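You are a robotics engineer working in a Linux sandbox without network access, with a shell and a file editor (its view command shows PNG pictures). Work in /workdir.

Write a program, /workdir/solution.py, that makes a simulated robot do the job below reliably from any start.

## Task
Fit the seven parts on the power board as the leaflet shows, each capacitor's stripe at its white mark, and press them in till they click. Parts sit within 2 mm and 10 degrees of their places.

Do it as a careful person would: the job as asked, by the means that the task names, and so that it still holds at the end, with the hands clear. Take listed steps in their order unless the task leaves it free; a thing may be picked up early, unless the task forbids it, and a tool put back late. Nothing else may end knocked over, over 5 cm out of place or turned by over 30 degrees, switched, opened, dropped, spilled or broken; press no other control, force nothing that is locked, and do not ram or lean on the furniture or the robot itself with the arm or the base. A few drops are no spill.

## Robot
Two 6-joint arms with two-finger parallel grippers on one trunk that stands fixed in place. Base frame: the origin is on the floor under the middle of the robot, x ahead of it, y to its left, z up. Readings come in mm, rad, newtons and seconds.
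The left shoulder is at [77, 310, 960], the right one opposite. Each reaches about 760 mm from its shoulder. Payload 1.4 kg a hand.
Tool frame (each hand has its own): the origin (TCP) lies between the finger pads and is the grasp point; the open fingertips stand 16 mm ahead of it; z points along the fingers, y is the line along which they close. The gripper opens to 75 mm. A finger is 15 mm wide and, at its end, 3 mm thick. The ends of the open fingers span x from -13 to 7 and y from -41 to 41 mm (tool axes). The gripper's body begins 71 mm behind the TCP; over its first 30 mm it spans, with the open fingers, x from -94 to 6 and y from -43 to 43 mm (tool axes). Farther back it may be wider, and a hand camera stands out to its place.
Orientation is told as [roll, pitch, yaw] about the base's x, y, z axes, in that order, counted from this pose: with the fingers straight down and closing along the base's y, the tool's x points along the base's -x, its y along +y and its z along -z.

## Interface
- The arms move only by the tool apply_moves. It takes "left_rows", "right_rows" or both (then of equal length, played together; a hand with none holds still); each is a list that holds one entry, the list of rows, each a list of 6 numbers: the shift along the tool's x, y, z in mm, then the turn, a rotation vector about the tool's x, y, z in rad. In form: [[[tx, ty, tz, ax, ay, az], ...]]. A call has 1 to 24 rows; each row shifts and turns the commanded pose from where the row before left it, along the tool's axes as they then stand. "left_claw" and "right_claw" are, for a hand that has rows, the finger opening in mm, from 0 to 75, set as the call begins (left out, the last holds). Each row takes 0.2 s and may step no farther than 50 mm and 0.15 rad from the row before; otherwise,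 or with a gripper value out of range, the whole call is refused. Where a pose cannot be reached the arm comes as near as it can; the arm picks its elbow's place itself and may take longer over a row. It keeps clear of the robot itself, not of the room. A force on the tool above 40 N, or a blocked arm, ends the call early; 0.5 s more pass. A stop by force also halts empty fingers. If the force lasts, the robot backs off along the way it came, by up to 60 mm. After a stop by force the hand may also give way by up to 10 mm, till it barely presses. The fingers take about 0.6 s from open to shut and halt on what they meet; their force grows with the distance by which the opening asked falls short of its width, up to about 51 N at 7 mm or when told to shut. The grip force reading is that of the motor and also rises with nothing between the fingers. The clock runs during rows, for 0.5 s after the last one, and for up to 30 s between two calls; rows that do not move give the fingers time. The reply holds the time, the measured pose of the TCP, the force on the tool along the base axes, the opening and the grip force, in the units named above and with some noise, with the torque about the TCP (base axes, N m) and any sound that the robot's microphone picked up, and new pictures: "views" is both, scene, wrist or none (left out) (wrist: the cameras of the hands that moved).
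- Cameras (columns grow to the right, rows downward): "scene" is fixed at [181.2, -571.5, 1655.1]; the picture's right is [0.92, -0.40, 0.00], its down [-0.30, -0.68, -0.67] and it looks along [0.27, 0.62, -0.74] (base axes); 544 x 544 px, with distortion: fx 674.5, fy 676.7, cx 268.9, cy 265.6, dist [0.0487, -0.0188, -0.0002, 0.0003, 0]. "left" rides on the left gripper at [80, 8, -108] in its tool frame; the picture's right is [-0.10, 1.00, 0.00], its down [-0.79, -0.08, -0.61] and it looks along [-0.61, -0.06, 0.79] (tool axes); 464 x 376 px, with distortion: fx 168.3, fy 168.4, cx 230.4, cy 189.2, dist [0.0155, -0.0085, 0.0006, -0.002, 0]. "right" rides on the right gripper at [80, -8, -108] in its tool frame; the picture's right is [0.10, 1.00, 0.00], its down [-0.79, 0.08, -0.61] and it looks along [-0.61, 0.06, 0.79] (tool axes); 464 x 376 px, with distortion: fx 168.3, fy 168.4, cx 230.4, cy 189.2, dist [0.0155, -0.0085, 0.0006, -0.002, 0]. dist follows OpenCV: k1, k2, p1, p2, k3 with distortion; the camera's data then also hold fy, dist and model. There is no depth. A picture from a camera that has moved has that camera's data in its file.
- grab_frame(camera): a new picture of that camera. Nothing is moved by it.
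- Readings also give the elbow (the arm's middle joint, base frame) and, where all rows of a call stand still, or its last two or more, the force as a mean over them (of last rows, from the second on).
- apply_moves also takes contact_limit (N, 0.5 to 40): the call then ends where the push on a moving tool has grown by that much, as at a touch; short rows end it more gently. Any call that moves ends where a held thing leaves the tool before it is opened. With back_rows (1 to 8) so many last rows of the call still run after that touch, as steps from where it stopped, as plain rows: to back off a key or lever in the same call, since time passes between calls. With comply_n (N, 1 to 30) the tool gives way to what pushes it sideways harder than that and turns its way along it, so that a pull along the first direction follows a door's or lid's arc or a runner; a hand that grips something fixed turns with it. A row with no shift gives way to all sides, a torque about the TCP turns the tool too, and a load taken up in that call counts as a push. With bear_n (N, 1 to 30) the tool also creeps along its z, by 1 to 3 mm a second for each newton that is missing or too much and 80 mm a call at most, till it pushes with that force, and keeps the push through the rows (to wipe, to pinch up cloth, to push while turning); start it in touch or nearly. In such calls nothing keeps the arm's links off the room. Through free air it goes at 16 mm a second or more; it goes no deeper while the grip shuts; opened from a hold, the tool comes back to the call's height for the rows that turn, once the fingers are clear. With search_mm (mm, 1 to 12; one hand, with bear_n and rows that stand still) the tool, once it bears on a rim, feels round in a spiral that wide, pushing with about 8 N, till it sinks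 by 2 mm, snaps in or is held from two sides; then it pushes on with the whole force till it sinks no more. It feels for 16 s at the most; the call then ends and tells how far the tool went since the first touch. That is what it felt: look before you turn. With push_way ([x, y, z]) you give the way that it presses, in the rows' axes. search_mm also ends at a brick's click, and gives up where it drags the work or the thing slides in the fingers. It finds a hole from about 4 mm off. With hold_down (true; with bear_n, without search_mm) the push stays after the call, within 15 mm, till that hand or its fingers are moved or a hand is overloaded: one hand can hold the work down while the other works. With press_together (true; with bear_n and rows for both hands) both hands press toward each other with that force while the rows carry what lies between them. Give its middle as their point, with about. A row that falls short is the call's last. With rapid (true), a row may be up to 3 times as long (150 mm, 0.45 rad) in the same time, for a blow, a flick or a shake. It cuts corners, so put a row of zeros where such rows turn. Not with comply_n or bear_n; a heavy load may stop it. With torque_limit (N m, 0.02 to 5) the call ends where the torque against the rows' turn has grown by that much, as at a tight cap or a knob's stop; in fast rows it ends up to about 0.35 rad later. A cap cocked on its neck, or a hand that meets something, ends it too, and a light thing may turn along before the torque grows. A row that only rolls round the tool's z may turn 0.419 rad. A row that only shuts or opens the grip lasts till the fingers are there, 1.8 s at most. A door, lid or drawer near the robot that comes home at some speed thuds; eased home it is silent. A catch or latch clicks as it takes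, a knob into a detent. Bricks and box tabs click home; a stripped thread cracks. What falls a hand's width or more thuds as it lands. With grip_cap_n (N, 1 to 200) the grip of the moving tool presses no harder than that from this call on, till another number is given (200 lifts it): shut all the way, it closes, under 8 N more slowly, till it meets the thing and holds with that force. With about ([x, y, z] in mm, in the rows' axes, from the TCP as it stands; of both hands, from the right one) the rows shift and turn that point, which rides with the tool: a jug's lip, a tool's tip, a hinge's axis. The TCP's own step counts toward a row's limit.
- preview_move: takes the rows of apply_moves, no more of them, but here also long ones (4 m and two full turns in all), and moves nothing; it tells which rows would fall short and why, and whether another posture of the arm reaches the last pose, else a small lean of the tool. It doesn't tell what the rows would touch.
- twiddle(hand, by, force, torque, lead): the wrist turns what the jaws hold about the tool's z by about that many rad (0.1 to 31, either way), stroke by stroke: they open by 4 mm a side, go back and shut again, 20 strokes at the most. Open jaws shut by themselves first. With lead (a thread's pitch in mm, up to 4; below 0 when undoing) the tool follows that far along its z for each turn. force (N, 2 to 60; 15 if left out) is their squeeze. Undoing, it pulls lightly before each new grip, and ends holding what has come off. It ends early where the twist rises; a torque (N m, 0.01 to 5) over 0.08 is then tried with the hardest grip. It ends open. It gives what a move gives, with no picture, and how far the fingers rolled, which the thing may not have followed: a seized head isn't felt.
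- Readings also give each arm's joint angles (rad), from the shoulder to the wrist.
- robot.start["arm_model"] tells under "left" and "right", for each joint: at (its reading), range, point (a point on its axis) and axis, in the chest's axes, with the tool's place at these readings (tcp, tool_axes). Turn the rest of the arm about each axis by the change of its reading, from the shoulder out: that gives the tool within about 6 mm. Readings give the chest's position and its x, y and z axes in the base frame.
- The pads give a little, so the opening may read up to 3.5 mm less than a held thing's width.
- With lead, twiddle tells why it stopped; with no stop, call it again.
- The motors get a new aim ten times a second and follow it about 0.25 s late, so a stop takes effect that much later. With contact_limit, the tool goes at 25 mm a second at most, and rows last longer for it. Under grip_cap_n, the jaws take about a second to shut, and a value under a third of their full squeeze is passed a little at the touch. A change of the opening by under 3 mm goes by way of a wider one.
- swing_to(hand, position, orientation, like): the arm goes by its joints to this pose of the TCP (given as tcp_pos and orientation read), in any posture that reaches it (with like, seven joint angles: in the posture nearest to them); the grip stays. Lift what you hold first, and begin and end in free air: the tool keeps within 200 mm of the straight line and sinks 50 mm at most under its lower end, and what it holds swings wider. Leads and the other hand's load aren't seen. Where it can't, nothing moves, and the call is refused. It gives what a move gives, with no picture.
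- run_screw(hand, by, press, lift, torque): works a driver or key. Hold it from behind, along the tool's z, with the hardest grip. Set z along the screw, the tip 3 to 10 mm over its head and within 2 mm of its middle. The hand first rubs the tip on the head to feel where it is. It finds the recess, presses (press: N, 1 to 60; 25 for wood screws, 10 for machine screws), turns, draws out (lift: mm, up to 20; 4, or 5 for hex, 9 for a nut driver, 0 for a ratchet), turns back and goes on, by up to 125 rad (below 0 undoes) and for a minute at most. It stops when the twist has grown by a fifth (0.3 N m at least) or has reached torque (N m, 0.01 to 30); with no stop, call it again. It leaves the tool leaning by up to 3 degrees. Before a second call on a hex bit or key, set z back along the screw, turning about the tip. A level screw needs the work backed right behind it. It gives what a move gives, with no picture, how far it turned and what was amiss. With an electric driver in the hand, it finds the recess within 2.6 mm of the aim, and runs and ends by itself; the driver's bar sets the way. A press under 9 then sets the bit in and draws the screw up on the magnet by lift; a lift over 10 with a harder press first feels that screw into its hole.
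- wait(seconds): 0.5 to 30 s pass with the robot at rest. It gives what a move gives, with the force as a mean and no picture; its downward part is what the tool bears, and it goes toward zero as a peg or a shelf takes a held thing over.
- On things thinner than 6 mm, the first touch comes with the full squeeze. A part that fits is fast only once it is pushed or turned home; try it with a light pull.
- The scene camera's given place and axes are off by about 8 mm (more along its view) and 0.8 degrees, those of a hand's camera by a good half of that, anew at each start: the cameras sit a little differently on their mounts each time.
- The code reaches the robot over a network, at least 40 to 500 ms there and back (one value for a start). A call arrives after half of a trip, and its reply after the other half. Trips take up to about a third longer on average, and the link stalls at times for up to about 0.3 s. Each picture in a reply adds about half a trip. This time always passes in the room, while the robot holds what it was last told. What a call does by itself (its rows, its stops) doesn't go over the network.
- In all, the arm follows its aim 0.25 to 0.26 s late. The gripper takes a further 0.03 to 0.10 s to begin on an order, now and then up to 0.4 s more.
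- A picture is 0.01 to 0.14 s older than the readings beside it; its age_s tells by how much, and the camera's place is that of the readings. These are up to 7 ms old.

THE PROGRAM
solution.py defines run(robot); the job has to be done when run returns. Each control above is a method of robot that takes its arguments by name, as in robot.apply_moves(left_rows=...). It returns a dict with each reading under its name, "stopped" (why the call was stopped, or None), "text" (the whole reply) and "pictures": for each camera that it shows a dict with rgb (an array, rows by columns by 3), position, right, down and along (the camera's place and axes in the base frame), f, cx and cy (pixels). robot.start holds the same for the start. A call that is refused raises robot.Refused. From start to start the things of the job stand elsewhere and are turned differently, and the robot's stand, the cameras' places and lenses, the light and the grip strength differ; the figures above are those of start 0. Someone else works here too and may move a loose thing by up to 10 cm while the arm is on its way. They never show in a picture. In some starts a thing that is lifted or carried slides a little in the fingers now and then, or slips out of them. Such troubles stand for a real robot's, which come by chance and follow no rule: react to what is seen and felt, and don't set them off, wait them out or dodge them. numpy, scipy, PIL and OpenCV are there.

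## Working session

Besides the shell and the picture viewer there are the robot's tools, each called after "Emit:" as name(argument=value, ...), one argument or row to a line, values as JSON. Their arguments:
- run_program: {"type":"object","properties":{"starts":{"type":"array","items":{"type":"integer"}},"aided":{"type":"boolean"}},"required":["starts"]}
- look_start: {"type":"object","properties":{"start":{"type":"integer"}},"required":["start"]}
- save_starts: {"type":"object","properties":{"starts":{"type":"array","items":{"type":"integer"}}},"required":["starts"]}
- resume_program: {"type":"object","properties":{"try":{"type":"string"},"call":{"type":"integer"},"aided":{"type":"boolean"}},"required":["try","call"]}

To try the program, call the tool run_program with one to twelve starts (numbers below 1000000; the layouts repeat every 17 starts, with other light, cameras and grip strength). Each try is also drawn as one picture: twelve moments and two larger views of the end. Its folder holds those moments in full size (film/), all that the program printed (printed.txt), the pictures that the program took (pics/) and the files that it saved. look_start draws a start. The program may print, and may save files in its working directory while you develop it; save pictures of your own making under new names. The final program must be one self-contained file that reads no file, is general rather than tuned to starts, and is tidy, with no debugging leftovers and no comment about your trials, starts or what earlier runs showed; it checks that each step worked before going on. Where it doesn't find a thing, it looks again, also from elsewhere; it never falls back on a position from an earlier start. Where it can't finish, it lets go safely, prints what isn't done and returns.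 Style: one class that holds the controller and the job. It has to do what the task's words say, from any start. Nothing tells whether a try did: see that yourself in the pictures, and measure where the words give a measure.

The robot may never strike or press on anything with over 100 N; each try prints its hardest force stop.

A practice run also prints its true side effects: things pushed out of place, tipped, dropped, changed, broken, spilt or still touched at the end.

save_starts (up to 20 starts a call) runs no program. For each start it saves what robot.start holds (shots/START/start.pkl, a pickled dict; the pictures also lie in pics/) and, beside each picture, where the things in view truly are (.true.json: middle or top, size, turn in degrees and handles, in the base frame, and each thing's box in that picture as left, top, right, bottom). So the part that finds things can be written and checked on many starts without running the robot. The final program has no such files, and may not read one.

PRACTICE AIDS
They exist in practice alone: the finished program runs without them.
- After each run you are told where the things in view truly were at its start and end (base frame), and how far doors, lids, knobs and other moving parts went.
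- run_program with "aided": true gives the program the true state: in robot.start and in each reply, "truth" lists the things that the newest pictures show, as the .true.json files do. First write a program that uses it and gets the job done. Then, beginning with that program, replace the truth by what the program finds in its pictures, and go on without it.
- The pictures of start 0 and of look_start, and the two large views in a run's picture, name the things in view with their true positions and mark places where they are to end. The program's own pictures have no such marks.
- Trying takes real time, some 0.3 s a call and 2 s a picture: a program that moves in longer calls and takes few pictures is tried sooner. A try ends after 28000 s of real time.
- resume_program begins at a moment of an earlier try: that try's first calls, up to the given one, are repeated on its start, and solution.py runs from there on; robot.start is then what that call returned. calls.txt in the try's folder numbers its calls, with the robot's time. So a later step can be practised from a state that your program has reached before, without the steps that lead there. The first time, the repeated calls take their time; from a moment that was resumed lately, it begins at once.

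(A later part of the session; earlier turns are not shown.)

Emit:
run_program(
  starts=[1708,1710,1706,1715,1704,1711,1700,1707,1701,1703,1705,1709],
  aided=true,
)

```text
start 1708: the program ran to its end; ended at 524 s after 152 calls; force stops 0; side effects: none; picture: runs/014_start1708/film.png
truly, at the start (base frame, mm): barrel jack middle [465.0, -184.0, 779.0], turned -67.0 degrees; ring choke middle [386.0, 153.0, 786.0], turned -90.0 degrees; small capacitor middle [341.0, -245.0, 782.0], turned 113.0 degrees; small capacitor middle [370.0, -223.0, 785.0], turned 23.0 degrees; transformer middle [441.0, 153.0, 786.0], turned -90.0 degrees; heat sink middle [501.0, 143.0, 783.0], turned -117.0 degrees; large capacitor middle [416.0, -204.0, 790.0], turned -157.0 degrees; right parts block middle [398.0, -211.0, 768.0], turned -67.0 degrees; left parts block middle [441.0, 153.0, 768.0], turned -90.0 degrees
truly, at the end (base frame, mm): barrel jack middle [402.0, -52.0, 793.0], turned -91.0 degrees; ring choke middle [386.0, 153.0, 786.0], turned -90.0 degrees; small capacitor middle [341.0, -245.0, 783.0], turned 113.0 degrees; small capacitor middle [370.0, -223.0, 785.0], turned 23.0 degrees; transformer middle [441.0, 153.0, 786.0], turned -90.0 degrees; heat sink middle [501.0, 143.0, 783.0], turned -117.0 degrees; large capacitor middle [416.0, -204.0, 790.0], turned -157.0 degrees; right parts block middle [397.0, -212.0, 768.0], turned -67.0 degrees; left parts block middle [441.0, 153.0, 768.0], turned -90.0 degrees; power board leaflet middle [668.0, 2.0, 893.0], turned -94.0 degrees

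start 1710: the program ran to its end; ended at 538 s after 151 calls; force stops 0; side effects: none; picture: runs/014_start1710/film.png
truly, at the start (base frame, mm): barrel jack middle [451.0, -185.0, 779.0], turned -65.0 degrees; ring choke middle [347.0, 213.0, 786.0], turned -60.0 degrees; small capacitor middle [317.0, -248.0, 785.0], turned -65.0 degrees; small capacitor middle [358.0, -229.0, 785.0], turned 25.0 degrees; transformer middle [394.0, 240.0, 786.0], turned -61.0 degrees; heat sink middle [421.0, 254.0, 783.0], turned -177.0 degrees; large capacitor middle [454.0, -258.0, 771.0], turned 97.0 degrees; right parts block middle [385.0, -216.0, 768.0], turned -65.0 degrees; left parts block middle [394.0, 241.0, 768.0], turned -60.0 degrees; power board leaflet middle [667.0, 23.0, 893.0], turned -90.0 degrees
truly, at the end (base frame, mm): barrel jack middle [402.0, -2.0, 793.0], turned -90.0 degrees; ring choke middle [347.0, 213.0, 786.0], turned -60.0 degrees; small capacitor middle [317.0, -248.0, 785.0], turned -65.0 degrees; transformer middle [394.0, 240.0, 786.0], turned -61.0 degrees; heat sink middle [421.0, 254.0, 783.0], turned -177.0 degrees; large capacitor middle [454.0, -258.0, 771.0], turned 97.0 degrees; right parts block middle [385.0, -216.0, 768.0], turned -65.0 degrees; left parts block middle [394.0, 241.0, 768.0], turned -60.0 degrees; power board leaflet middle [667.0, 23.0, 893.0], turned -90.0 degrees

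start 1706: the program ran to its end; ended at 628 s after 177 calls; force stops 0; side effects: none; picture: runs/014_start1706/film.png
truly, at the start (base frame, mm): barrel jack middle [525.0, -209.0, 779.0], turned -95.0 degrees; ring choke middle [387.0, 306.0, 786.0], turned -107.0 degrees; small capacitor middle [320.0, -187.0, 766.0], turned -81.0 degrees; small capacitor middle [422.0, -199.0, 785.0], turned -5.0 degrees; transformer middle [440.0, 290.0, 786.0], turned -107.0 degrees; heat sink middle [563.0, 241.0, 768.0], turned -13.0 degrees; large capacitor middle [494.0, -151.0, 778.0], turned -91.0 degrees; right parts block middle [452.0, -202.0, 768.0], turned -95.0 degrees; left parts block middle [440.0, 290.0, 768.0], turned -107.0 degrees; power board leaflet middle [696.0, 62.0, 893.0], turned -91.0 degrees
truly, at the end (base frame, mm): barrel jack middle [525.0, -209.0, 779.0], turned -95.0 degrees; ring choke middle [397.0, 75.0, 771.0], turned 45.0 degrees; small capacitor middle [320.0, -187.0, 766.0], turned -81.0 degrees; small capacitor middle [422.0, -199.0, 785.0], turned -5.0 degrees; transformer middle [440.0, 290.0, 786.0], turned -107.0 degrees; heat sink middle [563.0, 241.0, 768.0], turned -13.0 degrees; large capacitor middle [494.0, -151.0, 778.0], turned -91.0 degrees; left parts block middle [440.0, 290.0, 768.0], turned -107.0 degrees; power board leaflet middle [696.0, 62.0, 893.0], turned -91.0 degrees; right parts block middle [452.0, -202.0, 768.0], turned -95.0 degrees

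start 1715: the program ran to its end; ended at 576 s after 150 calls; force stops 0; side effects: pw choke is still touched; picture: runs/014_start1715/film.png
truly, at the start (base frame, mm): barrel jack middle [614.0, -238.0, 768.0], turned -159.0 degrees; ring choke middle [374.0, 261.0, 786.0], turned -58.0 degrees; small capacitor middle [460.0, -243.0, 785.0], turned -69.0 degrees; small capacitor middle [523.0, -225.0, 782.0], turned -154.0 degrees; transformer middle [421.0, 291.0, 786.0], turned -58.0 degrees; heat sink middle [486.0, 361.0, 783.0], turned 10.0 degrees; large capacitor middle [549.0, -209.0, 790.0], turned -159.0 degrees; left parts block middle [421.0, 291.0, 768.0], turned -58.0 degrees; right parts block middle [530.0, -216.0, 768.0], turned -69.0 degrees
truly, at the end (base frame, mm): barrel jack middle [614.0, -238.0, 768.0], turned -159.0 degrees; ring choke middle [506.0, 92.0, 804.0], turned -85.0 degrees; small capacitor middle [460.0, -243.0, 785.0], turned -69.0 degrees; small capacitor middle [523.0, -225.0, 782.0], turned -154.0 degrees; transformer middle [421.0, 291.0, 786.0], turned -58.0 degrees; heat sink middle [486.0, 361.0, 783.0], turned 9.0 degrees; large capacitor middle [549.0, -209.0, 790.0], turned -159.0 degrees; left parts block middle [421.0, 291.0, 768.0], turned -58.0 degrees; power board leaflet middle [769.0, 31.0, 893.0], turned -90.0 degrees; right parts block middle [530.0, -216.0, 768.0], turned -69.0 degrees

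start 1704: the program ran to its end; ended at 574 s after 154 calls; force stops 0; side effects: none; picture: runs/014_start1704/film.png
truly, at the start (base frame, mm): barrel jack middle [606.0, -194.0, 784.0], turned -172.0 degrees; ring choke middle [280.0, 240.0, 782.0], turned -24.0 degrees; small capacitor middle [470.0, -231.0, 785.0], turned -72.0 degrees; small capacitor middle [513.0, -217.0, 785.0], turned 18.0 degrees; transformer middle [335.0, 216.0, 786.0], turned -115.0 degrees; heat sink middle [389.0, 191.0, 788.0], turned -115.0 degrees; large capacitor middle [560.0, -201.0, 790.0], turned -162.0 degrees; left parts block middle [335.0, 216.0, 768.0], turned -115.0 degrees; right parts block middle [541.0, -208.0, 768.0], turned -72.0 degrees; power board leaflet middle [613.0, 110.0, 893.0], turned -76.0 degrees
truly, at the end (base frame, mm): barrel jack middle [606.0, -194.0, 784.0], turned -172.0 degrees; ring choke middle [280.0, 240.0, 782.0], turned -24.0 degrees; small capacitor middle [470.0, -231.0, 785.0], turned -72.0 degrees; small capacitor middle [441.0, -45.0, 799.0], turned -90.0 degrees; transformer middle [335.0, 216.0, 786.0], turned -115.0 degrees; heat sink middle [389.0, 191.0, 788.0], turned -115.0 degrees; large capacitor middle [560.0, -202.0, 790.0], turned -162.0 degrees; right parts block middle [541.0, -208.0, 768.0], turned -72.0 degrees; left parts block middle [335.0, 216.0, 768.0], turned -115.0 degrees; power board leaflet middle [613.0, 110.0, 893.0], turned -76.0 degrees

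start 1711: the program ran to its end; ended at 539 s after 133 calls; force stops 0; side effects: none; picture: runs/014_start1711/film.png
truly, at the start (base frame, mm): barrel jack middle [642.0, -187.0, 783.0], turned 24.0 degrees; ring choke middle [354.0, 227.0, 782.0], turned -171.0 degrees; small capacitor middle [496.0, -172.0, 785.0], turned -95.0 degrees; small capacitor middle [541.0, -176.0, 785.0], turned -4.0 degrees; transformer middle [427.0, 262.0, 786.0], turned -63.0 degrees; heat sink middle [480.0, 289.0, 788.0], turned -63.0 degrees; large capacitor middle [590.0, -179.0, 790.0], turned 176.0 degrees; left parts block middle [427.0, 262.0, 768.0], turned -63.0 degrees; right parts block middle [570.0, -178.0, 768.0], turned -94.0 degrees; power board leaflet middle [687.0, 107.0, 893.0], turned -78.0 degrees
truly, at the end (base frame, mm): barrel jack middle [642.0, -187.0, 783.0], turned 24.0 degrees; ring choke middle [354.0, 227.0, 782.0], turned -171.0 degrees; small capacitor middle [495.0, -172.0, 785.0], turned -94.0 degrees; small capacitor middle [482.0, 6.0, 799.0], turned -89.0 degrees; transformer middle [427.0, 262.0, 786.0], turned -63.0 degrees; heat sink middle [480.0, 289.0, 788.0], turned -63.0 degrees; large capacitor middle [590.0, -179.0, 790.0], turned 175.0 degrees; right parts block middle [570.0, -178.0, 768.0], turned -95.0 degrees; power board leaflet middle [687.0, 107.0, 893.0], turned -78.0 degrees; left parts block middle [427.0, 262.0, 768.0], turned -63.0 degrees

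start 1700: the program ran to its end; ended at 393 s after 102 calls; force stops 1, the hardest at 40 N; side effects: none; picture: runs/014_start1700/film.png
truly, at the start (base frame, mm): barrel jack middle [505.0, -135.0, 779.0], turned -86.0 degrees; ring choke middle [361.0, 237.0, 782.0], turned 45.0 degrees; small capacitor middle [361.0, -101.0, 773.0], turned -94.0 degrees; small capacitor middle [402.0, -142.0, 785.0], turned 4.0 degrees; transformer middle [446.0, 256.0, 786.0], turned -70.0 degrees; heat sink middle [528.0, 220.0, 768.0], turned -111.0 degrees; large capacitor middle [452.0, -138.0, 790.0], turned -176.0 degrees; right parts block middle [432.0, -140.0, 768.0], turned -86.0 degrees; left parts block middle [446.0, 256.0, 768.0], turned -70.0 degrees; power board leaflet middle [729.0, -57.0, 893.0], turned -88.0 degrees
truly, at the end (base frame, mm): barrel jack middle [505.0, -135.0, 779.0], turned -86.0 degrees; ring choke middle [361.0, 237.0, 782.0], turned 45.0 degrees; small capacitor middle [361.0, -101.0, 773.0], turned -94.0 degrees; small capacitor middle [402.0, -142.0, 785.0], turned 4.0 degrees; transformer middle [490.0, 5.0, 805.0], turned -89.0 degrees; heat sink middle [528.0, 220.0, 768.0], turned -111.0 degrees; large capacitor middle [452.0, -138.0, 790.0], turned -176.0 degrees; right parts block middle [432.0, -140.0, 768.0], turned -86.0 degrees; power board leaflet middle [729.0, -57.0, 893.0], turned -88.0 degrees; left parts block middle [446.0, 256.0, 768.0], turned -70.0 degrees

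start 1707: the program ran to its end; ended at 506 s after 132 calls; force stops 0; side effects: none; picture: runs/014_start1707/film.png
truly, at the start (base frame, mm): barrel jack middle [467.0, -93.0, 768.0], turned 10.0 degrees; ring choke middle [264.0, 241.0, 782.0], turned 153.0 degrees; small capacitor middle [346.0, -154.0, 785.0], turned -80.0 degrees; small capacitor middle [391.0, -159.0, 782.0], turned -125.0 degrees; transformer middle [314.0, 241.0, 786.0], turned -100.0 degrees; heat sink middle [373.0, 231.0, 788.0], turned -100.0 degrees; large capacitor middle [440.0, -138.0, 790.0], turned -170.0 degrees; left parts block middle [314.0, 241.0, 768.0], turned -100.0 degrees; right parts block middle [420.0, -141.0, 768.0], turned -80.0 degrees; power board leaflet middle [668.0, 130.0, 893.0], turned -96.0 degrees
truly, at the end (base frame, mm): barrel jack middle [467.0, -93.0, 768.0], turned 10.0 degrees; ring choke middle [264.0, 241.0, 782.0], turned 153.0 degrees; small capacitor middle [346.0, -154.0, 785.0], turned -80.0 degrees; small capacitor middle [391.0, -159.0, 782.0], turned -125.0 degrees; transformer middle [450.0, 50.0, 800.0], turned -88.0 degrees; heat sink middle [373.0, 231.0, 788.0], turned -100.0 degrees; large capacitor middle [440.0, -138.0, 790.0], turned -170.0 degrees; right parts block middle [420.0, -141.0, 768.0], turned -80.0 degrees; power board leaflet middle [668.0, 130.0, 893.0], turned -96.0 degrees; left parts block middle [314.0, 241.0, 768.0], turned -100.0 degrees

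start 1701: the program ran to its end; ended at 543 s after 140 calls; force stops 0; side effects: none; picture: runs/014_start1701/film.png
truly, at the start (base frame, mm): barrel jack middle [504.0, -186.0, 779.0], turned -68.0 degrees; ring choke middle [425.0, 163.0, 782.0], turned -66.0 degrees; small capacitor middle [366.0, -240.0, 785.0], turned -68.0 degrees; small capacitor middle [391.0, -148.0, 767.0], turned -1.0 degrees; transformer middle [459.0, 156.0, 786.0], turned -78.0 degrees; heat sink middle [517.0, 168.0, 788.0], turned -78.0 degrees; large capacitor middle [454.0, -205.0, 790.0], turned -158.0 degrees; right parts block middle [436.0, -213.0, 768.0], turned -68.0 degrees; left parts block middle [459.0, 156.0, 768.0], turned -78.0 degrees; clear blister tray middle [630.0, 650.0, 830.0], turned 90.0 degrees; clear blister tray middle [630.0, 650.0, 810.0], turned 90.0 degrees
truly, at the end (base frame, mm): barrel jack middle [504.0, -186.0, 779.0], turned -68.0 degrees; ring choke middle [425.0, 163.0, 782.0], turned -66.0 degrees; small capacitor middle [366.0, -240.0, 785.0], turned -68.0 degrees; small capacitor middle [391.0, -148.0, 767.0], turned -1.0 degrees; transformer middle [459.0, 156.0, 786.0], turned -78.0 degrees; heat sink middle [404.0, -53.0, 803.0], turned -91.0 degrees; large capacitor middle [454.0, -205.0, 790.0], turned -158.0 degrees; right parts block middle [436.0, -213.0, 768.0], turned -68.0 degrees; left parts block middle [459.0, 156.0, 768.0], turned -78.0 degrees; power board leaflet middle [685.0, -85.0, 893.0], turned -92.0 degrees

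start 1703: the program ran to its end; ended at 529 s after 136 calls; force stops 0; side effects: none; picture: runs/014_start1703/film.png
truly, at the start (base frame, mm): barrel jack middle [548.0, -123.0, 779.0], turned -70.0 degrees; ring choke middle [289.0, 302.0, 766.0], turned 76.0 degrees; small capacitor middle [409.0, -174.0, 785.0], turned -70.0 degrees; small capacitor middle [451.0, -158.0, 785.0], turned 20.0 degrees; transformer middle [377.0, 259.0, 786.0], turned -79.0 degrees; heat sink middle [436.0, 271.0, 788.0], turned -79.0 degrees; large capacitor middle [498.0, -141.0, 790.0], turned -160.0 degrees; left parts block middle [377.0, 259.0, 768.0], turned -79.0 degrees; power board leaflet middle [660.0, 178.0, 893.0], turned -73.0 degrees; right parts block middle [479.0, -148.0, 768.0], turned -70.0 degrees
truly, at the end (base frame, mm): barrel jack middle [548.0, -123.0, 779.0], turned -70.0 degrees; small capacitor middle [409.0, -174.0, 785.0], turned -70.0 degrees; small capacitor middle [451.0, -158.0, 785.0], turned 20.0 degrees; transformer middle [377.0, 259.0, 786.0], turned -79.0 degrees; heat sink middle [454.0, 47.0, 802.0], turned -90.0 degrees; large capacitor middle [498.0, -141.0, 790.0], turned -160.0 degrees; right parts block middle [479.0, -148.0, 768.0], turned -70.0 degrees; power board leaflet middle [660.0, 178.0, 893.0], turned -73.0 degrees; left parts block middle [377.0, 259.0, 768.0], turned -79.0 degrees

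start 1705: the program ran to its end; ended at 552 s after 138 calls; force stops 0; side effects: none; picture: runs/014_start1705/film.png
truly, at the start (base frame, mm): barrel jack middle [475.0, -124.0, 783.0], turned 107.0 degrees; ring choke middle [517.0, 281.0, 782.0], turned -50.0 degrees; small capacitor middle [332.0, -116.0, 783.0], turned 80.0 degrees; small capacitor middle [368.0, -147.0, 783.0], turned 39.0 degrees; transformer middle [448.0, 240.0, 786.0], turned -69.0 degrees; heat sink middle [310.0, 208.0, 768.0], turned 85.0 degrees; large capacitor middle [423.0, -136.0, 790.0], turned -177.0 degrees; left parts block middle [448.0, 240.0, 768.0], turned -69.0 degrees; right parts block middle [404.0, -137.0, 768.0], turned -87.0 degrees
truly, at the end (base frame, mm): barrel jack middle [475.0, -124.0, 783.0], turned 107.0 degrees; ring choke middle [517.0, 281.0, 782.0], turned -50.0 degrees; small capacitor middle [332.0, -116.0, 783.0], turned 80.0 degrees; small capacitor middle [368.0, -147.0, 783.0], turned 39.0 degrees; transformer middle [448.0, 240.0, 786.0], turned -69.0 degrees; heat sink middle [310.0, 208.0, 768.0], turned 85.0 degrees; large capacitor middle [500.0, 144.0, 804.0], turned -92.0 degrees; left parts block middle [448.0, 240.0, 768.0], turned -69.0 degrees; power board leaflet middle [693.0, 138.0, 893.0], turned -92.0 degrees; right parts block middle [404.0, -137.0, 768.0], turned -87.0 degrees

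start 1709: the program ran to its end; ended at 155 s after 37 calls; force stops 0; side effects: pw large is still touched; picture: runs/014_start1709/film.png
truly, at the start (base frame, mm): barrel jack middle [496.0, -263.0, 783.0], turned -138.0 degrees; ring choke middle [458.0, 200.0, 786.0], turned -75.0 degrees; small capacitor middle [360.0, -177.0, 785.0], turned -116.0 degrees; small capacitor middle [401.0, -197.0, 785.0], turned -26.0 degrees; transformer middle [511.0, 214.0, 786.0], turned -75.0 degrees; heat sink middle [569.0, 229.0, 788.0], turned -75.0 degrees; large capacitor middle [445.0, -219.0, 790.0], turned 154.0 degrees; right parts block middle [428.0, -210.0, 768.0], turned -116.0 degrees; left parts block middle [511.0, 214.0, 768.0], turned -75.0 degrees
truly, at the end (base frame, mm): barrel jack middle [496.0, -263.0, 783.0], turned -138.0 degrees; ring choke middle [458.0, 200.0, 786.0], turned -75.0 degrees; small capacitor middle [360.0, -177.0, 785.0], turned -117.0 degrees; small capacitor middle [401.0, -197.0, 785.0], turned -27.0 degrees; transformer middle [511.0, 214.0, 786.0], turned -75.0 degrees; heat sink middle [569.0, 229.0, 788.0], turned -75.0 degrees; large capacitor middle [443.0, -220.0, 832.0], turned 153.0 degrees; right parts block middle [427.0, -210.0, 768.0], turned -117.0 degrees; left parts block middle [511.0, 214.0, 768.0], turned -75.0 degrees; power board leaflet middle [770.0, -81.0, 893.0], turned -97.0 degrees
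```

```bash
cd /workdir; python3 - <<'E'
import glob,re,collections
tot=collections.defaultdict(lambda:[0,0,0])
for f in sorted(glob.glob('runs/014*/out.txt')):
    L=open(f).read().split('\n');k=[l for l in L if '=====' in l];per=collections.defaultdict(lambda:[0,0,0])
    for l in L:
        if 'CYCLE' in l:
            a=l.split();v=int(a[2]);
            for d in (tot,per): d[v][0]+=1;d[v][1]+=int(a[3]);d[v][2]+=int(a[4])
    print(f[5:18],k[0][:24] if k else '',' '.join('%d:%d/%d/%d'%(v,per[v][1],per[v][2],per[v][0]) for v in sorted(per)),[l[:60] for l in L if '!!!' in l])
print(dict(tot))
E
```

```text
014_start1700 134 ===== transformer (n 0:0/0/6 1:4/4/6 2:1/1/5 3:2/2/6 4:1/1/5 5:0/0/5 6:2/2/6 ["393 !!! the left hand can't reach its aim"]
014_start1701 108 ===== heat sink (np. 0:0/0/12 1:6/6/12 2:7/7/12 3:2/2/11 4:2/2/10 5:2/2/11 6:4/4/11 ["542 !!! the left hand can't reach its aim"]
014_start1703 126 ===== heat sink (np. 0:0/0/11 1:6/6/11 2:6/6/11 3:1/1/11 4:1/1/11 5:1/1/11 6:3/3/11 []
014_start1704 114 ===== small capacito 0:0/0/12 1:1/1/12 2:0/0/11 3:1/1/12 4:1/1/12 5:0/0/12 6:0/0/12 []
014_start1705 119 ===== large capacito 0:0/0/11 1:3/3/11 2:2/2/11 3:0/0/11 4:1/1/12 5:5/5/12 6:2/2/12 []
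014_start1706 161 ===== ring choke (np 0:0/0/9 1:0/0/9 2:0/0/9 3:0/0/9 4:0/0/9 5:1/2/10 6:0/0/10 []
014_start1707 110 ===== transformer (n 0:1/1/11 1:2/2/11 2:2/2/11 3:1/1/11 4:4/4/11 5:1/1/10 6:4/4/11 []
014_start1708 126 ===== barrel jack (n 0:0/0/10 1:9/9/10 2:8/8/9 3:8/8/9 4:7/7/9 5:3/4/9 6:0/0/9 []
014_start1709 126 ===== large capacito  ["155 !!! the right hand can't reach its aim"]
014_start1710 123 ===== barrel jack (n 0:2/2/10 1:7/7/10 2:7/7/11 3:4/4/11 4:2/2/11 5:9/9/11 6:2/2/11 []
014_start1711 136 ===== small capacito 0:1/1/10 1:3/3/10 2:2/2/10 3:0/0/11 4:4/4/11 5:0/0/10 6:0/0/10 []
014_start1715 121 ===== ring choke (np 0:0/0/12 1:5/5/12 2:4/4/12 3:2/2/12 4:3/3/12 5:0/0/11 6:2/2/8 ["576 !!! the left hand can't reach its aim"]
{6: [111, 19, 19], 0: [114, 4, 4], 1: [114, 46, 46], 2: [112, 39, 39], 3: [114, 21, 21], 4: [113, 26, 26], 5: [112, 22, 24]}
```

```bash
cd /workdir; sed -n '/=====/,$p' runs/014_start1706/out.txt | cut -c1-190 | head -75
```

```text
161 ===== ring choke (np.float64(1.5338709644874242), 'left')
161 grasp [[-1.   0.  -0. ]
 [ 0.   1.   0. ]
 [ 0.   0.  -1. ]
 [-2.5  0.  24.5]] 134.44
173 confirm ring choke [ 0.77 -0.11 -0.06 -0.7  -0.25 -0.17] miss 0.19 0.07 534 -1882.16
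176   approach left [-3.7   1.71 -1.12  0.46  0.97  0.4 ] [ -2.  -3.  -1. -12. -10.  -5.] [ -1.  37.  29. -66.  -0.   1.] [-0.5  0.6  1.3]
179   approach left [-0.24  0.58  0.11  0.01 -0.08 -0.04] [-2.  2. -2.  2. -0.  2.] [ -1.  37.  29. -66.  -0.   1.] [0.1 0.3 0.7]
181   approach left [ 0.72  0.57  0.64 -0.01 -0.18 -0.  ] [-2.  1.  1.  1.  1.  2.] [ -1.  39.  26. -65.  -0.   1.] [0.2 0.1 0.1]
185 closed left 9.20 10.00 50.20 [-0.5  0.2  1.7]
187 in hand ring choke [ 0.12 -0.64 -0.37 -0.    1.26 -0.13] sd [0.87 0.26 1.4  0.63 2.3  0.66] miss 0.08 456 -398.51 []
198 sight left (np.float32(0.93923557), array([-1.3 , -2.84,  0.63, -0.01,  0.01, -0.  ]))
198 in hand ring choke [0.96 0.35 0.83 0.15 0.12 0.06] sd [0.85 0.26 1.45 0.66 2.22 0.67] miss 0.14 471 -253.12 []
198 relook  seat moved [-0.18 -0.9   1.65 -0.49  0.44 -0.49] open 9.20
198 tool 1.02 [-0.56  0.84  1.24  1.04 -0.02 -1.03]
204 CYCLE 5 0 0 [-0.05 -0.62 -1.75] [-1.72 -3.08  1.24 -0.4   0.19 -1.41] [0.91 0.97 7.42]  
209 CYCLE 6 0 0 [ 0. -0. -0.] [-2.7  -4.76  0.44 -0.69  0.32  0.12] [ 0.26 -0.55  7.  ]  
212 CYCLE 0 0 0 [-0.  0.  0.] [-1.37 -2.04  0.52 -0.3   0.19 -0.11] [1.51 0.67 9.12]  
217 CYCLE 1 0 0 [-0. -0. -0.] [-1.71 -1.75  0.49 -0.13 -0.03  0.13] [-1.51 -1.19  5.78]  
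222 CYCLE 2 0 0 [-0.  0.  0.] [-5.14 -3.08  0.65 -0.51  0.71  0.23] [-0.79 -2.18  6.28]  
226 CYCLE 3 0 0 [-0. -0. -0.] [-3.54 -3.33  0.36 -0.63  0.2   0.29] [-0.83 -0.68  6.09]  
232 CYCLE 4 0 0 [ 0. -0. -0.] [-5.01 -5.87  0.4  -1.14  0.72  0.8 ] [ 1.7   0.76 10.22]  
237 CYCLE 5 0 0 [ 0. -0. -0.] [-0.05 -3.98  1.14 -0.38  0.08  0.14] [1.48 1.67 8.73]  
238 sight left (np.float32(0.9397036), array([ 0.79, -1.82,  2.16, -0.01, -0.  ,  0.  ]))
238 in hand ring choke [-0.24  0.16  0.29  0.14  0.37 -0.  ] sd [0.87 0.29 1.5  0.67 2.27 0.67] miss 0.12 459 -196.57 []
238 relook  seat moved [-0.86  0.62  0.27  0.66  0.06  0.62] open 9.20
246   harder [-3.09 -2.65 -1.29 -0.57  0.42 -4.  ] [ 1.5 -1.9 15.4] 
246 CYCLE 6 0 0 [ 1.68  1.14 -4.43] [-2.68 -2.16 -0.09 -0.69  0.43 -4.07] [ 1.74  1.58 15.41]  
250   harder [-3.2  -4.81 -1.27 -0.52  0.29 -1.87] [ 2.1 -0.5 14.6] 
250 CYCLE 0 0 0 [ 1.52  0.66 -2.21] [-2.91 -4.43 -0.58 -0.8   0.48 -1.84] [ 0.33  2.15 14.6 ]  
257   harder [-2.71 -3.47 -1.55 -0.51  0.32 -0.12] [ 0.4 -0.8 13.3] 
257 CYCLE 1 0 0 [-0.18 -0.39 -0.28] [-2.35 -2.67 -0.07 -0.4   0.26 -0.23] [ 0.68  0.45 13.31]  
264   harder [-5.02 -6.75 -1.42 -1.    0.85 -3.83] [ 1.8 -1.  14.4] 
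264 CYCLE 2 0 0 [ 0.67 -1.41 -4.01] [-4.87 -6.12 -0.35 -0.89  0.85 -3.85] [ 0.84  1.86 14.4 ]  
270   harder [-5.87 -3.33 -1.51 -0.9   0.62  0.62] [ 1.5 -1.4 16. ] 
270 CYCLE 3 0 0 [-1.    1.81  0.48] [-5.61 -2.43 -0.04 -0.79  0.62  0.66] [ 1.23  1.57 16.01]  
277   harder [-2.28 -2.81 -1.44 -0.76  0.48  9.06] [ 0.3 -0.9 14.8] 
277 CYCLE 4 0 0 [0.71 1.88 8.34] [-2.09 -2.15 -0.28 -0.63  0.46  8.98] [ 0.77  0.36 14.81]  
284   harder [-0.75 -3.48 -1.67 -0.52  0.07 -1.88] [-0.3  0.6 12.4] 
284 CYCLE 5 0 0 [ 1.16  1.35 -2.45] [-0.68 -2.19  0.29 -0.4   0.21 -1.95] [-0.7  -0.28 12.4 ]  
291   harder [-1.36 -3.48 -1.48 -0.24 -0.08 -0.23] [ 0.9 -1.2 14.5] 
291 CYCLE 6 0 0 [ 0.47 -0.37 -0.22] [-1.52 -2.62 -0.13 -0.18  0.09 -0.2 ] [ 1.06  0.96 14.51]  
293 sight left (np.float32(0.9367288), array([ 0.38, -3.46,  2.7 , -0.02,  0.  ,  0.  ]))
293 in hand ring choke [-0.25  0.02 -0.05  0.19  0.45 -0.02] sd [0.87 0.3  1.48 0.67 2.25 0.67] miss 0.12 453 -207.47 []
293 relook  seat moved [-0.29 -0.45  0.88 -0.29  0.41 -0.05] open 9.20
298   harder [-1.3  -3.95 -2.31 -0.3  -0.05 -1.1 ] [ 0.9 -1.7 14.5] 
298 CYCLE 0 0 0 [ 1.08 -0.1  -1.27] [-1.3  -3.57 -1.24 -0.42  0.13 -1.08] [ 1.45  0.9  14.53]  
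304   harder [-5.02 -5.34 -2.49 -0.62  0.65 -0.13] [ 1.3 -1.9 15.2] 
304 CYCLE 1 0 0 [-0.42 -0.66 -0.29] [-5.33 -4.8  -1.45 -0.51  0.77 -0.14] [ 1.63  1.31 15.23]  
311   harder [-7.6  -2.33 -2.53 -0.41  0.65  1.14] [ 1.5 -2.  15.8] 
311 CYCLE 2 0 0 [-2.49  0.83  1.12] [-7.46 -1.78 -0.95 -0.41  0.71  1.22] [ 1.72  1.51 15.83]  
317   harder [-4.41 -4.82 -2.54 -1.08  0.78  0.48] [ 1.4 -0.9 15.4] 
317 CYCLE 3 0 0 [0.44 0.4  0.21] [-4.29 -3.89 -0.96 -0.91  0.77  0.42] [ 0.63  1.39 15.41]  
324   harder [-2.59 -3.88 -2.39 -0.52  0.01 -0.36] [ 1.6 -2.5 15.1] 
324 CYCLE 4 0 0 [-1.48 -0.41 -0.85] [-3.02 -3.28 -0.55 -0.3   0.14 -0.4 ] [ 2.23  1.62 15.14]  
331   harder [-0.96 -4.07 -2.52 -0.53 -0.1  -4.88] [ 0.8 -0.3 12.7] 
331 CYCLE 5 0 0 [ 1.26 -1.06 -5.53] [-0.95 -2.84 -0.32 -0.38  0.05 -4.94] [ 0.08  0.78 12.7 ]  
339   harder [-6.42 -3.53 -2.41 -0.13  0.02  4.45] [-0.3 -1.7 14.8] 
339 CYCLE 6 0 0 [-3.31 -2.28  4.08] [-5.88 -3.03 -1.34 -0.14 -0.09  4.36] [ 1.47 -0.3  14.82]  
343   harder [-6.39 -5.26 -2.79 -0.25  0.44  5.05] [ 0.   0.  14.1] 
343 CYCLE 0 0 0 [-1.87 -2.72  4.68] [-6.22 -4.87 -1.43 -0.26  0.5   5.07] [-0.22 -0.03 14.1 ]  
344 sight left (np.float32(0.93755966), array([-2.03, -2.62,  2.04, -0.01,  0.02,  0.  ]))
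344 in hand ring choke [0.11 0.07 0.21 0.15 0.87 0.02] sd [0.87 0.28 1.47 0.66 2.34 0.67] miss 0.13 459 -232.84 []
344 relook  seat moved [ 0.69 -0.32 -0.28 -0.67 -0.38 -0.59] open 9.20
352   harder [-3.07 -5.96 -2.31 -0.52  0.14  2.06] [-1.3 -1.1 14.4] 
352 CYCLE 1 0 0 [ 0.24 -1.21  1.81] [-2.9  -5.38 -1.15 -0.58  0.2   2.05] [ 1.01 -1.47 14.39]  
359   harder [-2.97 -0.36 -2.45 -0.51  0.7   3.56] [ 1.5 -0.4 16.5] 
359 CYCLE 2 0 0 [1.23 1.55 3.53] [-2.29  0.1  -0.75 -0.4   0.59  3.64] [ 0.2   1.28 16.52]  
365   harder [-6.42 -4.29 -2.14 -0.51  0.52 -2.06] [ 0.7 -0.7 16.5] 
365 CYCLE 3 0 0 [-1.36 -1.9  -2.45] [-6.25 -3.75 -1.17 -0.36  0.46 -2.18] [ 0.53  0.49 16.51]  
372   harder [-1.34  1.69 -1.86 -0.53 -0.11 -0.4 ] [-0.5 -0.1 14.2] 
372 CYCLE 4 0 0 [ 0.06  4.58 -1.16] [-1.6   2.49 -0.2  -0.3   0.03 -0.37] [-0.02 -0.69 14.19]  
379   harder [ 1.1  -0.03 -6.4  -0.2  -0.33 -0.59] [ 0.1 -1.4 15.1] heard: snap
379 CYCLE 5 0 1 [ 1.33  2.85 -0.64] [ 1.24  0.09 -3.91 -0.18 -0.36 -0.66] [ 1.26 -0.07 15.11] heard: snap 
380 sight left (np.float32(0.94140077), array([ 0.97, -3.29,  1.85, -0.01, -0.  ,  0.  ]))
```

```bash
cd /workdir; sed -n '/=====/,$p' runs/014_start1704/out.txt | grep -v sight | cut -c1-170 | head -75
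```

```text
114 ===== small capacitor (np.float64(2.815708006706588), 'right')
114 grasp [[ 0.  -1.   0. ]
 [-1.   0.   0. ]
 [ 0.  -0.  -1. ]
 [ 0.  -2.5 21.5]] 53.76
129 confirm small capacitor [-0.56  1.07 -0.76  0.28 -0.11 -0.19] miss 0.11 0.09 453 -1177.52
131   approach right [-0.5  -1.06  0.03  0.12 -0.13  0.07] [  2.   6. -11.   8.  -1.  -4.] [  0.  24.  31. -55.   0.  -0.] [-0.4 -0.9  0.5]
133   approach right [-0.16 -1.02  0.51 -0.05  0.16 -0.09] [ 2. -0.  3. -5.  0. -0.] [  0.  26.  28. -54.   0.  -0.] [0.7 0.  0.2]
136 closed right 11.50 13.00 47.80 [-1.  -0.2  2.5]
138 in hand small capacitor [ 0.56  0.23 -0.04  0.04 -1.17  2.13] sd [0.99 0.38 1.39 0.66 2.18 4.63] miss 0.08 411 -229.50 []
146 in hand small capacitor [-0.32  0.03  0.27 -0.05 -1.16  1.52] sd [1.   0.33 1.32 0.63 2.01 3.54] miss 0.11 423 -212.81 []
146 relook  seat moved [-0.17 -0.37 -0.01 -0.15  0.16 -0.05] open 11.50
146 tool 0.82 [ 0.56  0.97  1.01  1.16  0.02 -0.47]
150 CYCLE 3 1 1 [-0.51  1.51 -2.53] [ 0.65  1.76 -2.29  0.39 -0.49 -2.54] [ 0.66 -1.13  6.1 ] heard: snap 
152 in hand small capacitor [ 0.16  0.06 -0.49  0.11  0.09 -0.02] sd [0.89 0.32 1.33 0.65 1.67 3.63] miss 0.10 429 -196.27 []
152 relook heard: pop seat moved [ 0.49 -0.44  1.12 -0.09 -0.12  0.04] open 11.50
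159   harder [ 1.13 -2.21 -0.91 -0.01 -0.52  0.44] [ 0.4  0.8 13.7] 
159 CYCLE 4 0 0 [-0.47 -0.96  0.13] [ 0.19 -2.44  0.15 -0.07 -0.22  0.46] [-0.8   0.36 13.7 ]  
164 CYCLE 5 0 0 [ 0.66  0.23 -0.17] [0.83 1.36 1.27 0.57 0.01 0.12] [-0.78  1.09  5.2 ]  
169 CYCLE 6 0 0 [-0.  0.  0.] [ 2.8   1.75  0.52  0.49 -0.44 -0.5 ] [ 1.08 -0.85  7.  ]  
171 CYCLE 0 0 0 [ 0.  0. -0.] [ 0.66  0.73  0.61  0.32 -0.19 -0.07] [-0.28  1.08  6.4 ]  
176 CYCLE 1 1 1 [-0. -0.  0.] [-0.73  1.47 -3.22  0.62 -0.09 -0.1 ] [ 1.27 -1.25  5.7 ] heard: snap 
177 in hand small capacitor [ 0.82 -0.26 -1.03  0.05  1.57  0.32] sd [0.86 0.31 1.29 0.63 1.64 3.39] miss 0.11 431 -240.17 []
177 relook heard: pop seat moved [-0.45 -0.15 -0.22  0.12  0.06 -0.03] open 11.50
183 CYCLE 2 0 0 [0. 0. 0.] [ 1.66  4.09  1.89  0.8   0.1  -0.36] [0.5  0.98 7.2 ]  
186 CYCLE 3 0 0 [ 0. -0. -0.] [ 1.05 -0.86  1.56 -0.01 -0.25 -0.09] [ 0.78 -0.53  6.6 ]  
192 CYCLE 4 1 1 [ 0.  0. -0.] [ 0.47  1.23 -1.46  0.15 -0.08  0.19] [-0.4   0.49  6.9 ] heard: snap 
193 in hand small capacitor [ 2.51 -0.16 -2.52  0.12  4.56 -1.55] sd [0.85 0.27 1.23 0.63 1.79 3.16] miss 0.14 480 -273.96 []
193 relook heard: pop seat moved [ 0.1   0.42 -0.16 -0.02 -0.07 -0.05] open 11.50
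198 CYCLE 5 0 0 [-0. -0.  0.] [ 1.63  1.44  4.52  0.34 -0.12  0.02] [-0.78  1.49  8.1 ]  
204 CYCLE 6 0 0 [-1.67 -0.72 -0.21] [ 0.08  1.67  3.59  0.58 -0.06 -0.52] [ 0.46 -2.13  7.6 ]  
207   harder [ 0.66  1.41 -1.29  0.62 -0.16  1.91] [-0.7  0.2 13.7] 
207 CYCLE 0 0 0 [-0.7   0.4   2.12] [-0.08  1.06 -0.34  0.49  0.06  1.95] [-0.22 -0.73 13.7 ]  
213   harder [ 0.72  1.46 -1.38  0.24 -0.09  0.19] [-1.5 -0.2 12.1] 
213 CYCLE 1 0 0 [ 0.24 -0.18  0.32] [0.21 1.56 0.01 0.33 0.09 0.19] [ 0.17 -1.53 12.1 ]  
220   harder [-0.03  0.9  -1.49  0.16 -0.2   1.98] [-1.  -1.1 13.3] 
220 CYCLE 2 0 0 [-0.21  0.5   1.89] [-0.76  0.93  0.2   0.2  -0.03  2.01] [ 1.08 -1.05 13.3 ]  
225   harder [ 0.4   1.88 -1.19  0.1  -0.23 -1.12] [-0.6  1.2 16.2] 
225 CYCLE 3 0 0 [-1.33  0.13 -0.95] [ 0.    1.53  0.11 -0.03 -0.12 -1.04] [-1.22 -0.62 16.2 ]  
232   harder [ 0.61  1.25 -1.4   0.81 -0.82  1.95] [-0.8  0.  14. ] 
232 CYCLE 4 0 0 [-1.82 -2.07  1.58] [-0.64  1.15 -0.19  0.73 -0.47  1.93] [-0.02 -0.83 14.  ]  
238   harder [ 0.69  1.19 -1.37  0.25  0.26  0.76] [-0.6  0.8 13.2] 
238 CYCLE 5 0 0 [ 0.61 -0.21  0.62] [ 0.16  1.54 -0.18  0.3   0.37  0.65] [-0.82 -0.62 13.2 ]  
239 in hand small capacitor [ 1.79 -0.36 -2.03 -0.08  2.62 -0.47] sd [0.81 0.31 1.2  0.68 1.59 3.59] miss 0.14 488 -232.34 []
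239 relook  seat moved [ 0.   -0.24  0.17 -0.02 -0.11  0.11] open 11.50
245 CYCLE 6 0 0 [-0.16  0.02  0.02] [ 1.25 -0.37  1.03  0.42 -0.05  0.04] [ 0.89 -1.34  6.8 ]  
247 CYCLE 0 0 0 [0.06 0.12 0.  ] [ 1.15 -0.32  1.25  0.27 -0.1   0.03] [ 0.38 -1.83  7.39]  
253 CYCLE 1 0 0 [ 0.33 -0.13  0.11] [ 0.54 -0.7   1.03  0.09 -0.06  0.2 ] [ 0.25 -3.13  8.09]  
258 CYCLE 2 0 0 [-0.27 -0.01  0.2 ] [ 0.46 -0.61  1.35  0.04 -0.33  0.5 ] [ 1.26 -2.74  6.09]  
261 CYCLE 3 0 0 [ 0.26 -0.19 -0.35] [ 0.1  -0.89  0.99  0.08  0.1  -0.23] [ 1.97 -2.06  6.89]  
266 CYCLE 4 0 0 [-0.53 -0.26  1.09] [ 0.39 -0.63  1.65  0.02 -0.17  1.48] [-1.69  0.   10.3 ]  
271 CYCLE 5 0 0 [-0.75 -0.02  0.54] [ 0.29 -0.4   1.97  0.12  0.05  0.76] [-0.68  0.49  7.5 ]  
277 CYCLE 6 0 0 [ 1.   -0.43 -4.32] [ 1.46  0.38  1.53  0.4   0.32 -4.16] [ 0.79 -0.83  6.  ]  
278 in hand small capacitor [-1.07  0.02  1.15  0.14 -3.49  0.48] sd [0.99 0.36 1.36 0.77 2.1  3.86] miss 0.15 467 -93.18 []
278 relook  seat moved [-0.58  0.72 -0.87  0.17  0.03  0.  ] open 11.50
281 CYCLE 0 0 0 [0.17 1.17 1.43] [-0.97 -0.31  4.96  0.2   0.09  1.76] [ 0.6  -0.61  8.5 ]  
286 CYCLE 1 0 0 [ 4.65  1.19 -0.83] [ 2.84  2.26  4.62  0.07  0.75 -0.96] [-1.18  0.73 12.6 ]  
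290 CYCLE 2 0 0 [-0.37  3.03  4.07] [-0.59  0.43  1.53 -0.32 -0.3   4.3 ] [ 0.77 -1.91  6.3 ]  
294 CYCLE 3 0 0 [ 1.42 -0.59  5.71] [2.05 1.41 1.39 0.54 0.18 5.69] [ 0.79 -0.71  7.4 ]  
300 CYCLE 4 0 0 [-0.11  0.49  7.55] [ 1.57  1.24  1.03  0.05 -0.25  7.78] [-0.56  1.81 10.5 ]  
304 CYCLE 5 0 0 [-0.59 -2.32  1.89] [0.86 0.84 1.69 0.55 0.13 1.87] [ 1.2  -0.12  7.4 ]  
310 CYCLE 6 0 0 [ 2.19 -1.49  1.91] [2.22 1.94 1.5  0.63 0.43 1.74] [-0.39  0.01  7.  ]  
312 CYCLE 0 0 0 [ 1.89 -0.95  0.49] [1.94 1.29 0.93 0.72 0.14 0.53] [-0.61 -0.79  9.1 ]  
313 in hand small capacitor [ 2.49 -0.18 -2.37 -0.06  4.41  0.17] sd [0.79 0.28 1.17 0.67 1.62 3.12] miss 0.16 518 -252.42 []
313 relook  seat moved [ 0.75  0.48  0.05 -0.05 -0.04 -0.28] open 11.50
318 CYCLE 1 0 0 [ 3.54 -0.35 -1.2 ] [ 3.1  -0.7   6.84  0.2   0.4  -0.76] [ 1.29 -1.82  8.3 ]  
323 CYCLE 2 0 0 [-1.43 -0.25  3.52] [ 0.97  0.82  6.54  0.15 -0.24  3.73] [0.92 0.48 8.  ]  
327 CYCLE 3 0 0 [-1.62 -2.21 -0.26] [ 0.38  0.29  4.41  0.49 -0.2  -0.27] [1.01 0.08 5.7 ]  
333 CYCLE 4 0 0 [ 0.3  -0.99 10.  ] [ 3.26  1.55  3.26  0.37 -0.33  9.5 ] [-0.39 -0.2   8.2 ]  
338 CYCLE 5 0 0 [ 1.72 -1.92  0.77] [2.48 1.46 3.03 0.53 0.44 0.69] [-0.29 -0.5   8.4 ]  
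343 CYCLE 6 0 0 [-2.89 -2.21 -3.32] [-0.25  0.32  3.16  0.78 -0.32 -3.52] [1.02 0.38 6.9 ]  
345 CYCLE 0 0 0 [1.37 1.31 5.01] [ 3.33  2.12  3.27  0.17 -0.19  4.54] [-0.77  0.9  11.1 ]  
350 CYCLE 1 0 0 [-0.04  0.75 -5.51] [ 1.67  2.12  2.87 -0.09  0.07 -5.32] [ 0.02  0.29 11.6 ]  
352 in hand small capacitor [ 1.81 -0.07  1.11 -0.28  4.31 -0.66] sd [0.81 0.32 1.37 0.87 1.71 4.38] miss 0.19 555 -132.08 []
352 relook  seat moved [-2.07 -1.38  0.55  0.01  0.1   0.59] open 11.50
```

```bash
cd /workdir; cat > dev/t45.py <<'E'
import glob,re,sys,numpy as np
np.set_printoptions(precision=1,suppress=True,linewidth=200)
for f in sorted(glob.glob('runs/014*/out.txt')):
    L=open(f).read().split('\n');k=[l for l in L if '=====' in l][0][10:24];S=[];B=[];H=[];Z=[]
    for l in L:
        a=[np.array(x.split(),float) for x in re.findall(r'\[([-0-9. e]+)\]',l)]
        if 'CYCLE' in l:
            w=l.split();v=int(w[2])
            if int(w[3]): S.append(np.r_[a[1][:3],a[1][5],a[0]])
            else:
                Z.append(a[1][2])
                if v==0: B.append(a[1][:2]-a[0][:2])
        if 'in hand' in l: H.append(a[0])
    if not B: continue
    S=np.array(S);H=np.array(H[1:])
    print(f[9:18],k,[l.split()[2] for l in L if ' tool ' in l],'peck bias',np.mean(B,0),np.std(B,0),'fail z',np.percentile(Z,[10,50,90]),'| snap at',S[:,:4].mean(0),S[:,:4].std(0),'aim',S[:,4:].mean(0),'| grip drift',H.sum(0),'step',H.std(0))
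E
python3 dev/t45.py; for s in 1700 1701 1715 1709; do echo $s; tail -7 runs/014_start$s/out.txt | cut -c1-220; done
```

```text
start1700 transformer (n ['17.22', '3'] peck bias [ 0.3 -0.9] [1.4 1.9] fail z [-0.2  1.1  2.6] | snap at [ 1.1 -0.7 -2.7 -0.4] [1.9 2.1 1.2 1.1] aim [ 0.1 -0.2  0.3] | grip drift [-0.2 -0.2 -4.   1.5 -7.6  0.7] step [0.4 0.1 0.9 0.2 0.8 0.1]
start1701 heat sink (np. ['13.81'] peck bias [ 0.1 -0.6] [1.6 1.2] fail z [2.  2.6 3.9] | snap at [-0.5 -1.  -1.2 -0.2] [0.7 1.1 0.8 1.2] aim [ 0.1 -0.4  0.5] | grip drift [ -3.2  -0.1  -1.5   0.  -16.3  -0.1] step [0.2 0.1 0.3 0.1 0.5 0.1]
start1703 heat sink (np. ['0.85'] peck bias [-1.2 -1. ] [1.2 1.4] fail z [0.9 2.  3.5] | snap at [ 0.4  0.2 -1.6  0.2] [1.1 0.7 0.8 0.9] aim [-0.1 -0.   0.3] | grip drift [ 1.   1.5 -2.  -2.5  0.5 -1.2] step [0.5 0.1 0.3 0.1 0.8 0.1]
start1704 small capacito ['0.82'] peck bias [0.5 1.1] [1.3 1.8] fail z [-0.1  1.   3.5] | snap at [ 0.1  1.5 -2.3 -0.8] [0.6 0.2 0.7 1.2] aim [-0.2  0.5 -0.8] | grip drift [ 5.7 -0.5 -2.9 -0.8 12.  -3.7] step [1.3 0.2 1.3 0.2 2.6 0.8]
start1705 large capacito ['32.21'] peck bias [ 0.4 -3. ] [0.8 1.1] fail z [1.1 1.5 2. ] | snap at [-0.2 -0.1 -2.1 -0.1] [1.  0.6 0.4 1.4] aim [-0.6  0.1 -0.1] | grip drift [-0.5  0.3  0.5  2.3 -4.8  9.7] step [0.7 0.1 0.6 0.8 1.3 1.4]
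start1706 ring choke (np ['1.02'] peck bias [-3.1 -3.6] [1.1 1.5] fail z [-1.8 -0.7  0.4] | snap at [ 1.6 -0.8 -3.7 -4.8] [0. 0. 0. 0.] aim [ 1.8  1.9 -5.2] | grip drift [ 0.   0.7  1.9  1.2  1.  -0. ] step [0.4 0.1 0.3 0.  0.4 0. ]
start1707 transformer (n ['14.18'] peck bias [-1.1 -0.2] [0.8 1. ] fail z [3.  3.8 7.7] | snap at [-0.2 -1.8 -1.  -1. ] [0.8 0.4 0.8 1.2] aim [-0.1 -0.3 -0.4] | grip drift [ 1.9  0.2 -2.8  1.2 -0.4  1.9] step [0.8 0.1 1.9 0.2 3.4 0.2]
start1708 barrel jack (n ['1.51'] peck bias [-0.3  0.1] [0.5 0.6] fail z [-0.3  0.4  1.2] | snap at [-2.  -0.1 -3.4  0.6] [0.7 0.5 0.7 1.2] aim [-0.1 -0.   0.4] | grip drift [-1.6 -0.4  1.4  0.9 -4.3  0.7] step [0.1 0.1 0.1 0.  0.3 0. ]
start1710 barrel jack (n ['0.61'] peck bias [ 1.4 -0.5] [1.2 1.2] fail z [1.8 2.4 3.1] | snap at [ 0.   0.1 -1.6 -0.4] [0.6 0.4 0.5 1.4] aim [-0.1 -0.  -0.3] | grip drift [ 0.4 -0.6 -1.7 -0.1 -3.5 -0. ] step [0.1 0.1 0.2 0.  0.3 0. ]
start1711 small capacito ['17.59'] peck bias [-1.2  0.1] [0.6 0.8] fail z [1.1 2.4 3.4] | snap at [ 0.2 -0.1 -1.9  0.1] [0.5 0.8 0.7 1.3] aim [0.4 0.3 0.1] | grip drift [-0.7  0.1 -2.2 -3.1  4.5 -6.4] step [ 0.4  0.2  1.1  8.5  1.6 30. ]
start1715 ring choke (np ['14.29'] peck bias [ 0.  -1.3] [0.9 1.7] fail z [-0.5  2.2  3.7] | snap at [-0.1  0.4 -2.2  0.6] [0.7 0.3 0.5 1.5] aim [ 0.5 -0.   0.4] | grip drift [  1.8   0.4  -1.5   0.1 -17.3   0.4] step [0.3 0.1 0.3 0.1 0.9 0. ]
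1700
390 skip 2
390 skip 3
390 skip 4
392 relaxed [-1.71 -5.96 10.74  0.5   1.   -0.25] [-1.4  1.5  0.6] 
393 opened [-2.93 -7.81 -1.87 -0.32  1.51 -0.27] [ 1.2 -1.7  1.8] 
393 !!! the left hand can't reach its aim
393 cpu 40.52
1701
530 CYCLE 0 0 0 [0.04 0.23 0.08] [ 1.62  0.8   1.99 -0.15  0.07  0.  ] [-1.64 -2.27  3.2 ]  
535 CYCLE 1 0 0 [0.15 0.02 0.79] [1.99 3.44 2.66 0.49 0.01 0.56] [2.64 2.45 5.4 ]  
540 CYCLE 2 1 1 [ 0.41 -0.97  0.89] [ 0.12  1.15 -1.91  0.14  0.38 -0.4 ] [2.23 2.06 5.6 ] heard: snap 
541 relaxed [ 0.12  0.86  0.35 -0.14  0.71 -0.61] [-1.5  2.1 -0.5] heard: pop
542 opened [ 0.34  1.15 -2.86 -0.24  0.73 -0.56] [ 0.5 -0.6  0.1] heard: pop
542 !!! the left hand can't reach its aim
542 cpu 45.60
1715
564 CYCLE 2 0 0 [ 0.2  -0.11  1.36] [-1.36 -4.08  3.69 -0.45  0.59  1.58] [-0.38 -0.06  6.  ]  
568 CYCLE 3 0 0 [-1.69 -1.53  1.96] [-2.85 -6.64  3.2  -0.69  0.58  2.11] [1.21 2.85 5.77]  
573 CYCLE 4 0 0 [-0.83 -0.06  5.37] [-0.86 -3.22  4.71 -0.58  0.35  5.78] [-1.67 -2.16  6.42]  
574 relaxed [-1.03 -5.51  5.78 -0.74  0.27  5.79] [0.3 0.  0.4] 
576 opened [-0.44 -3.9   0.18 -0.37  0.23  5.83] [-0.3 -0.9 -0.1] 
576 !!! the left hand can't reach its aim
576 cpu 42.28
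1709
142   approach right [-0.09 -0.34  0.09 -0.07 -0.07 -0.03] [ 0.  1. -2.  1.  2.  1.] [-24.  26.  28. -68.  -0.  27.] [0.7 0.2 0.1]
144   approach right [-1.99 -0.09 -0.9  -0.09  0.36  0.05] [-1. -1. -3. -3. -1.  0.] [-24.  27.  26. -67.   0.  27.] [-0.2 -0.7  1.1]
147   approach right [ 0.54 -1.24 -0.31  0.05 -0.08  0.25] [ 4.  2. -5. 10. -1. -9.] [-24.  27.  26. -67.   0.  27.] [-0.7  0.4  0. ]
151 closed right 20.40 22.00 56.90 [-0.4  0.3  1.3]
152 in hand large capacitor [ 0.6   0.35 -1.86 21.85  1.5  36.49] sd [0.49 0.23 0.72 0.81 0.95 1.28] miss 0.10 1474 -1310.34 []
155 !!! the right hand can't reach its aim
155 cpu 34.60
```

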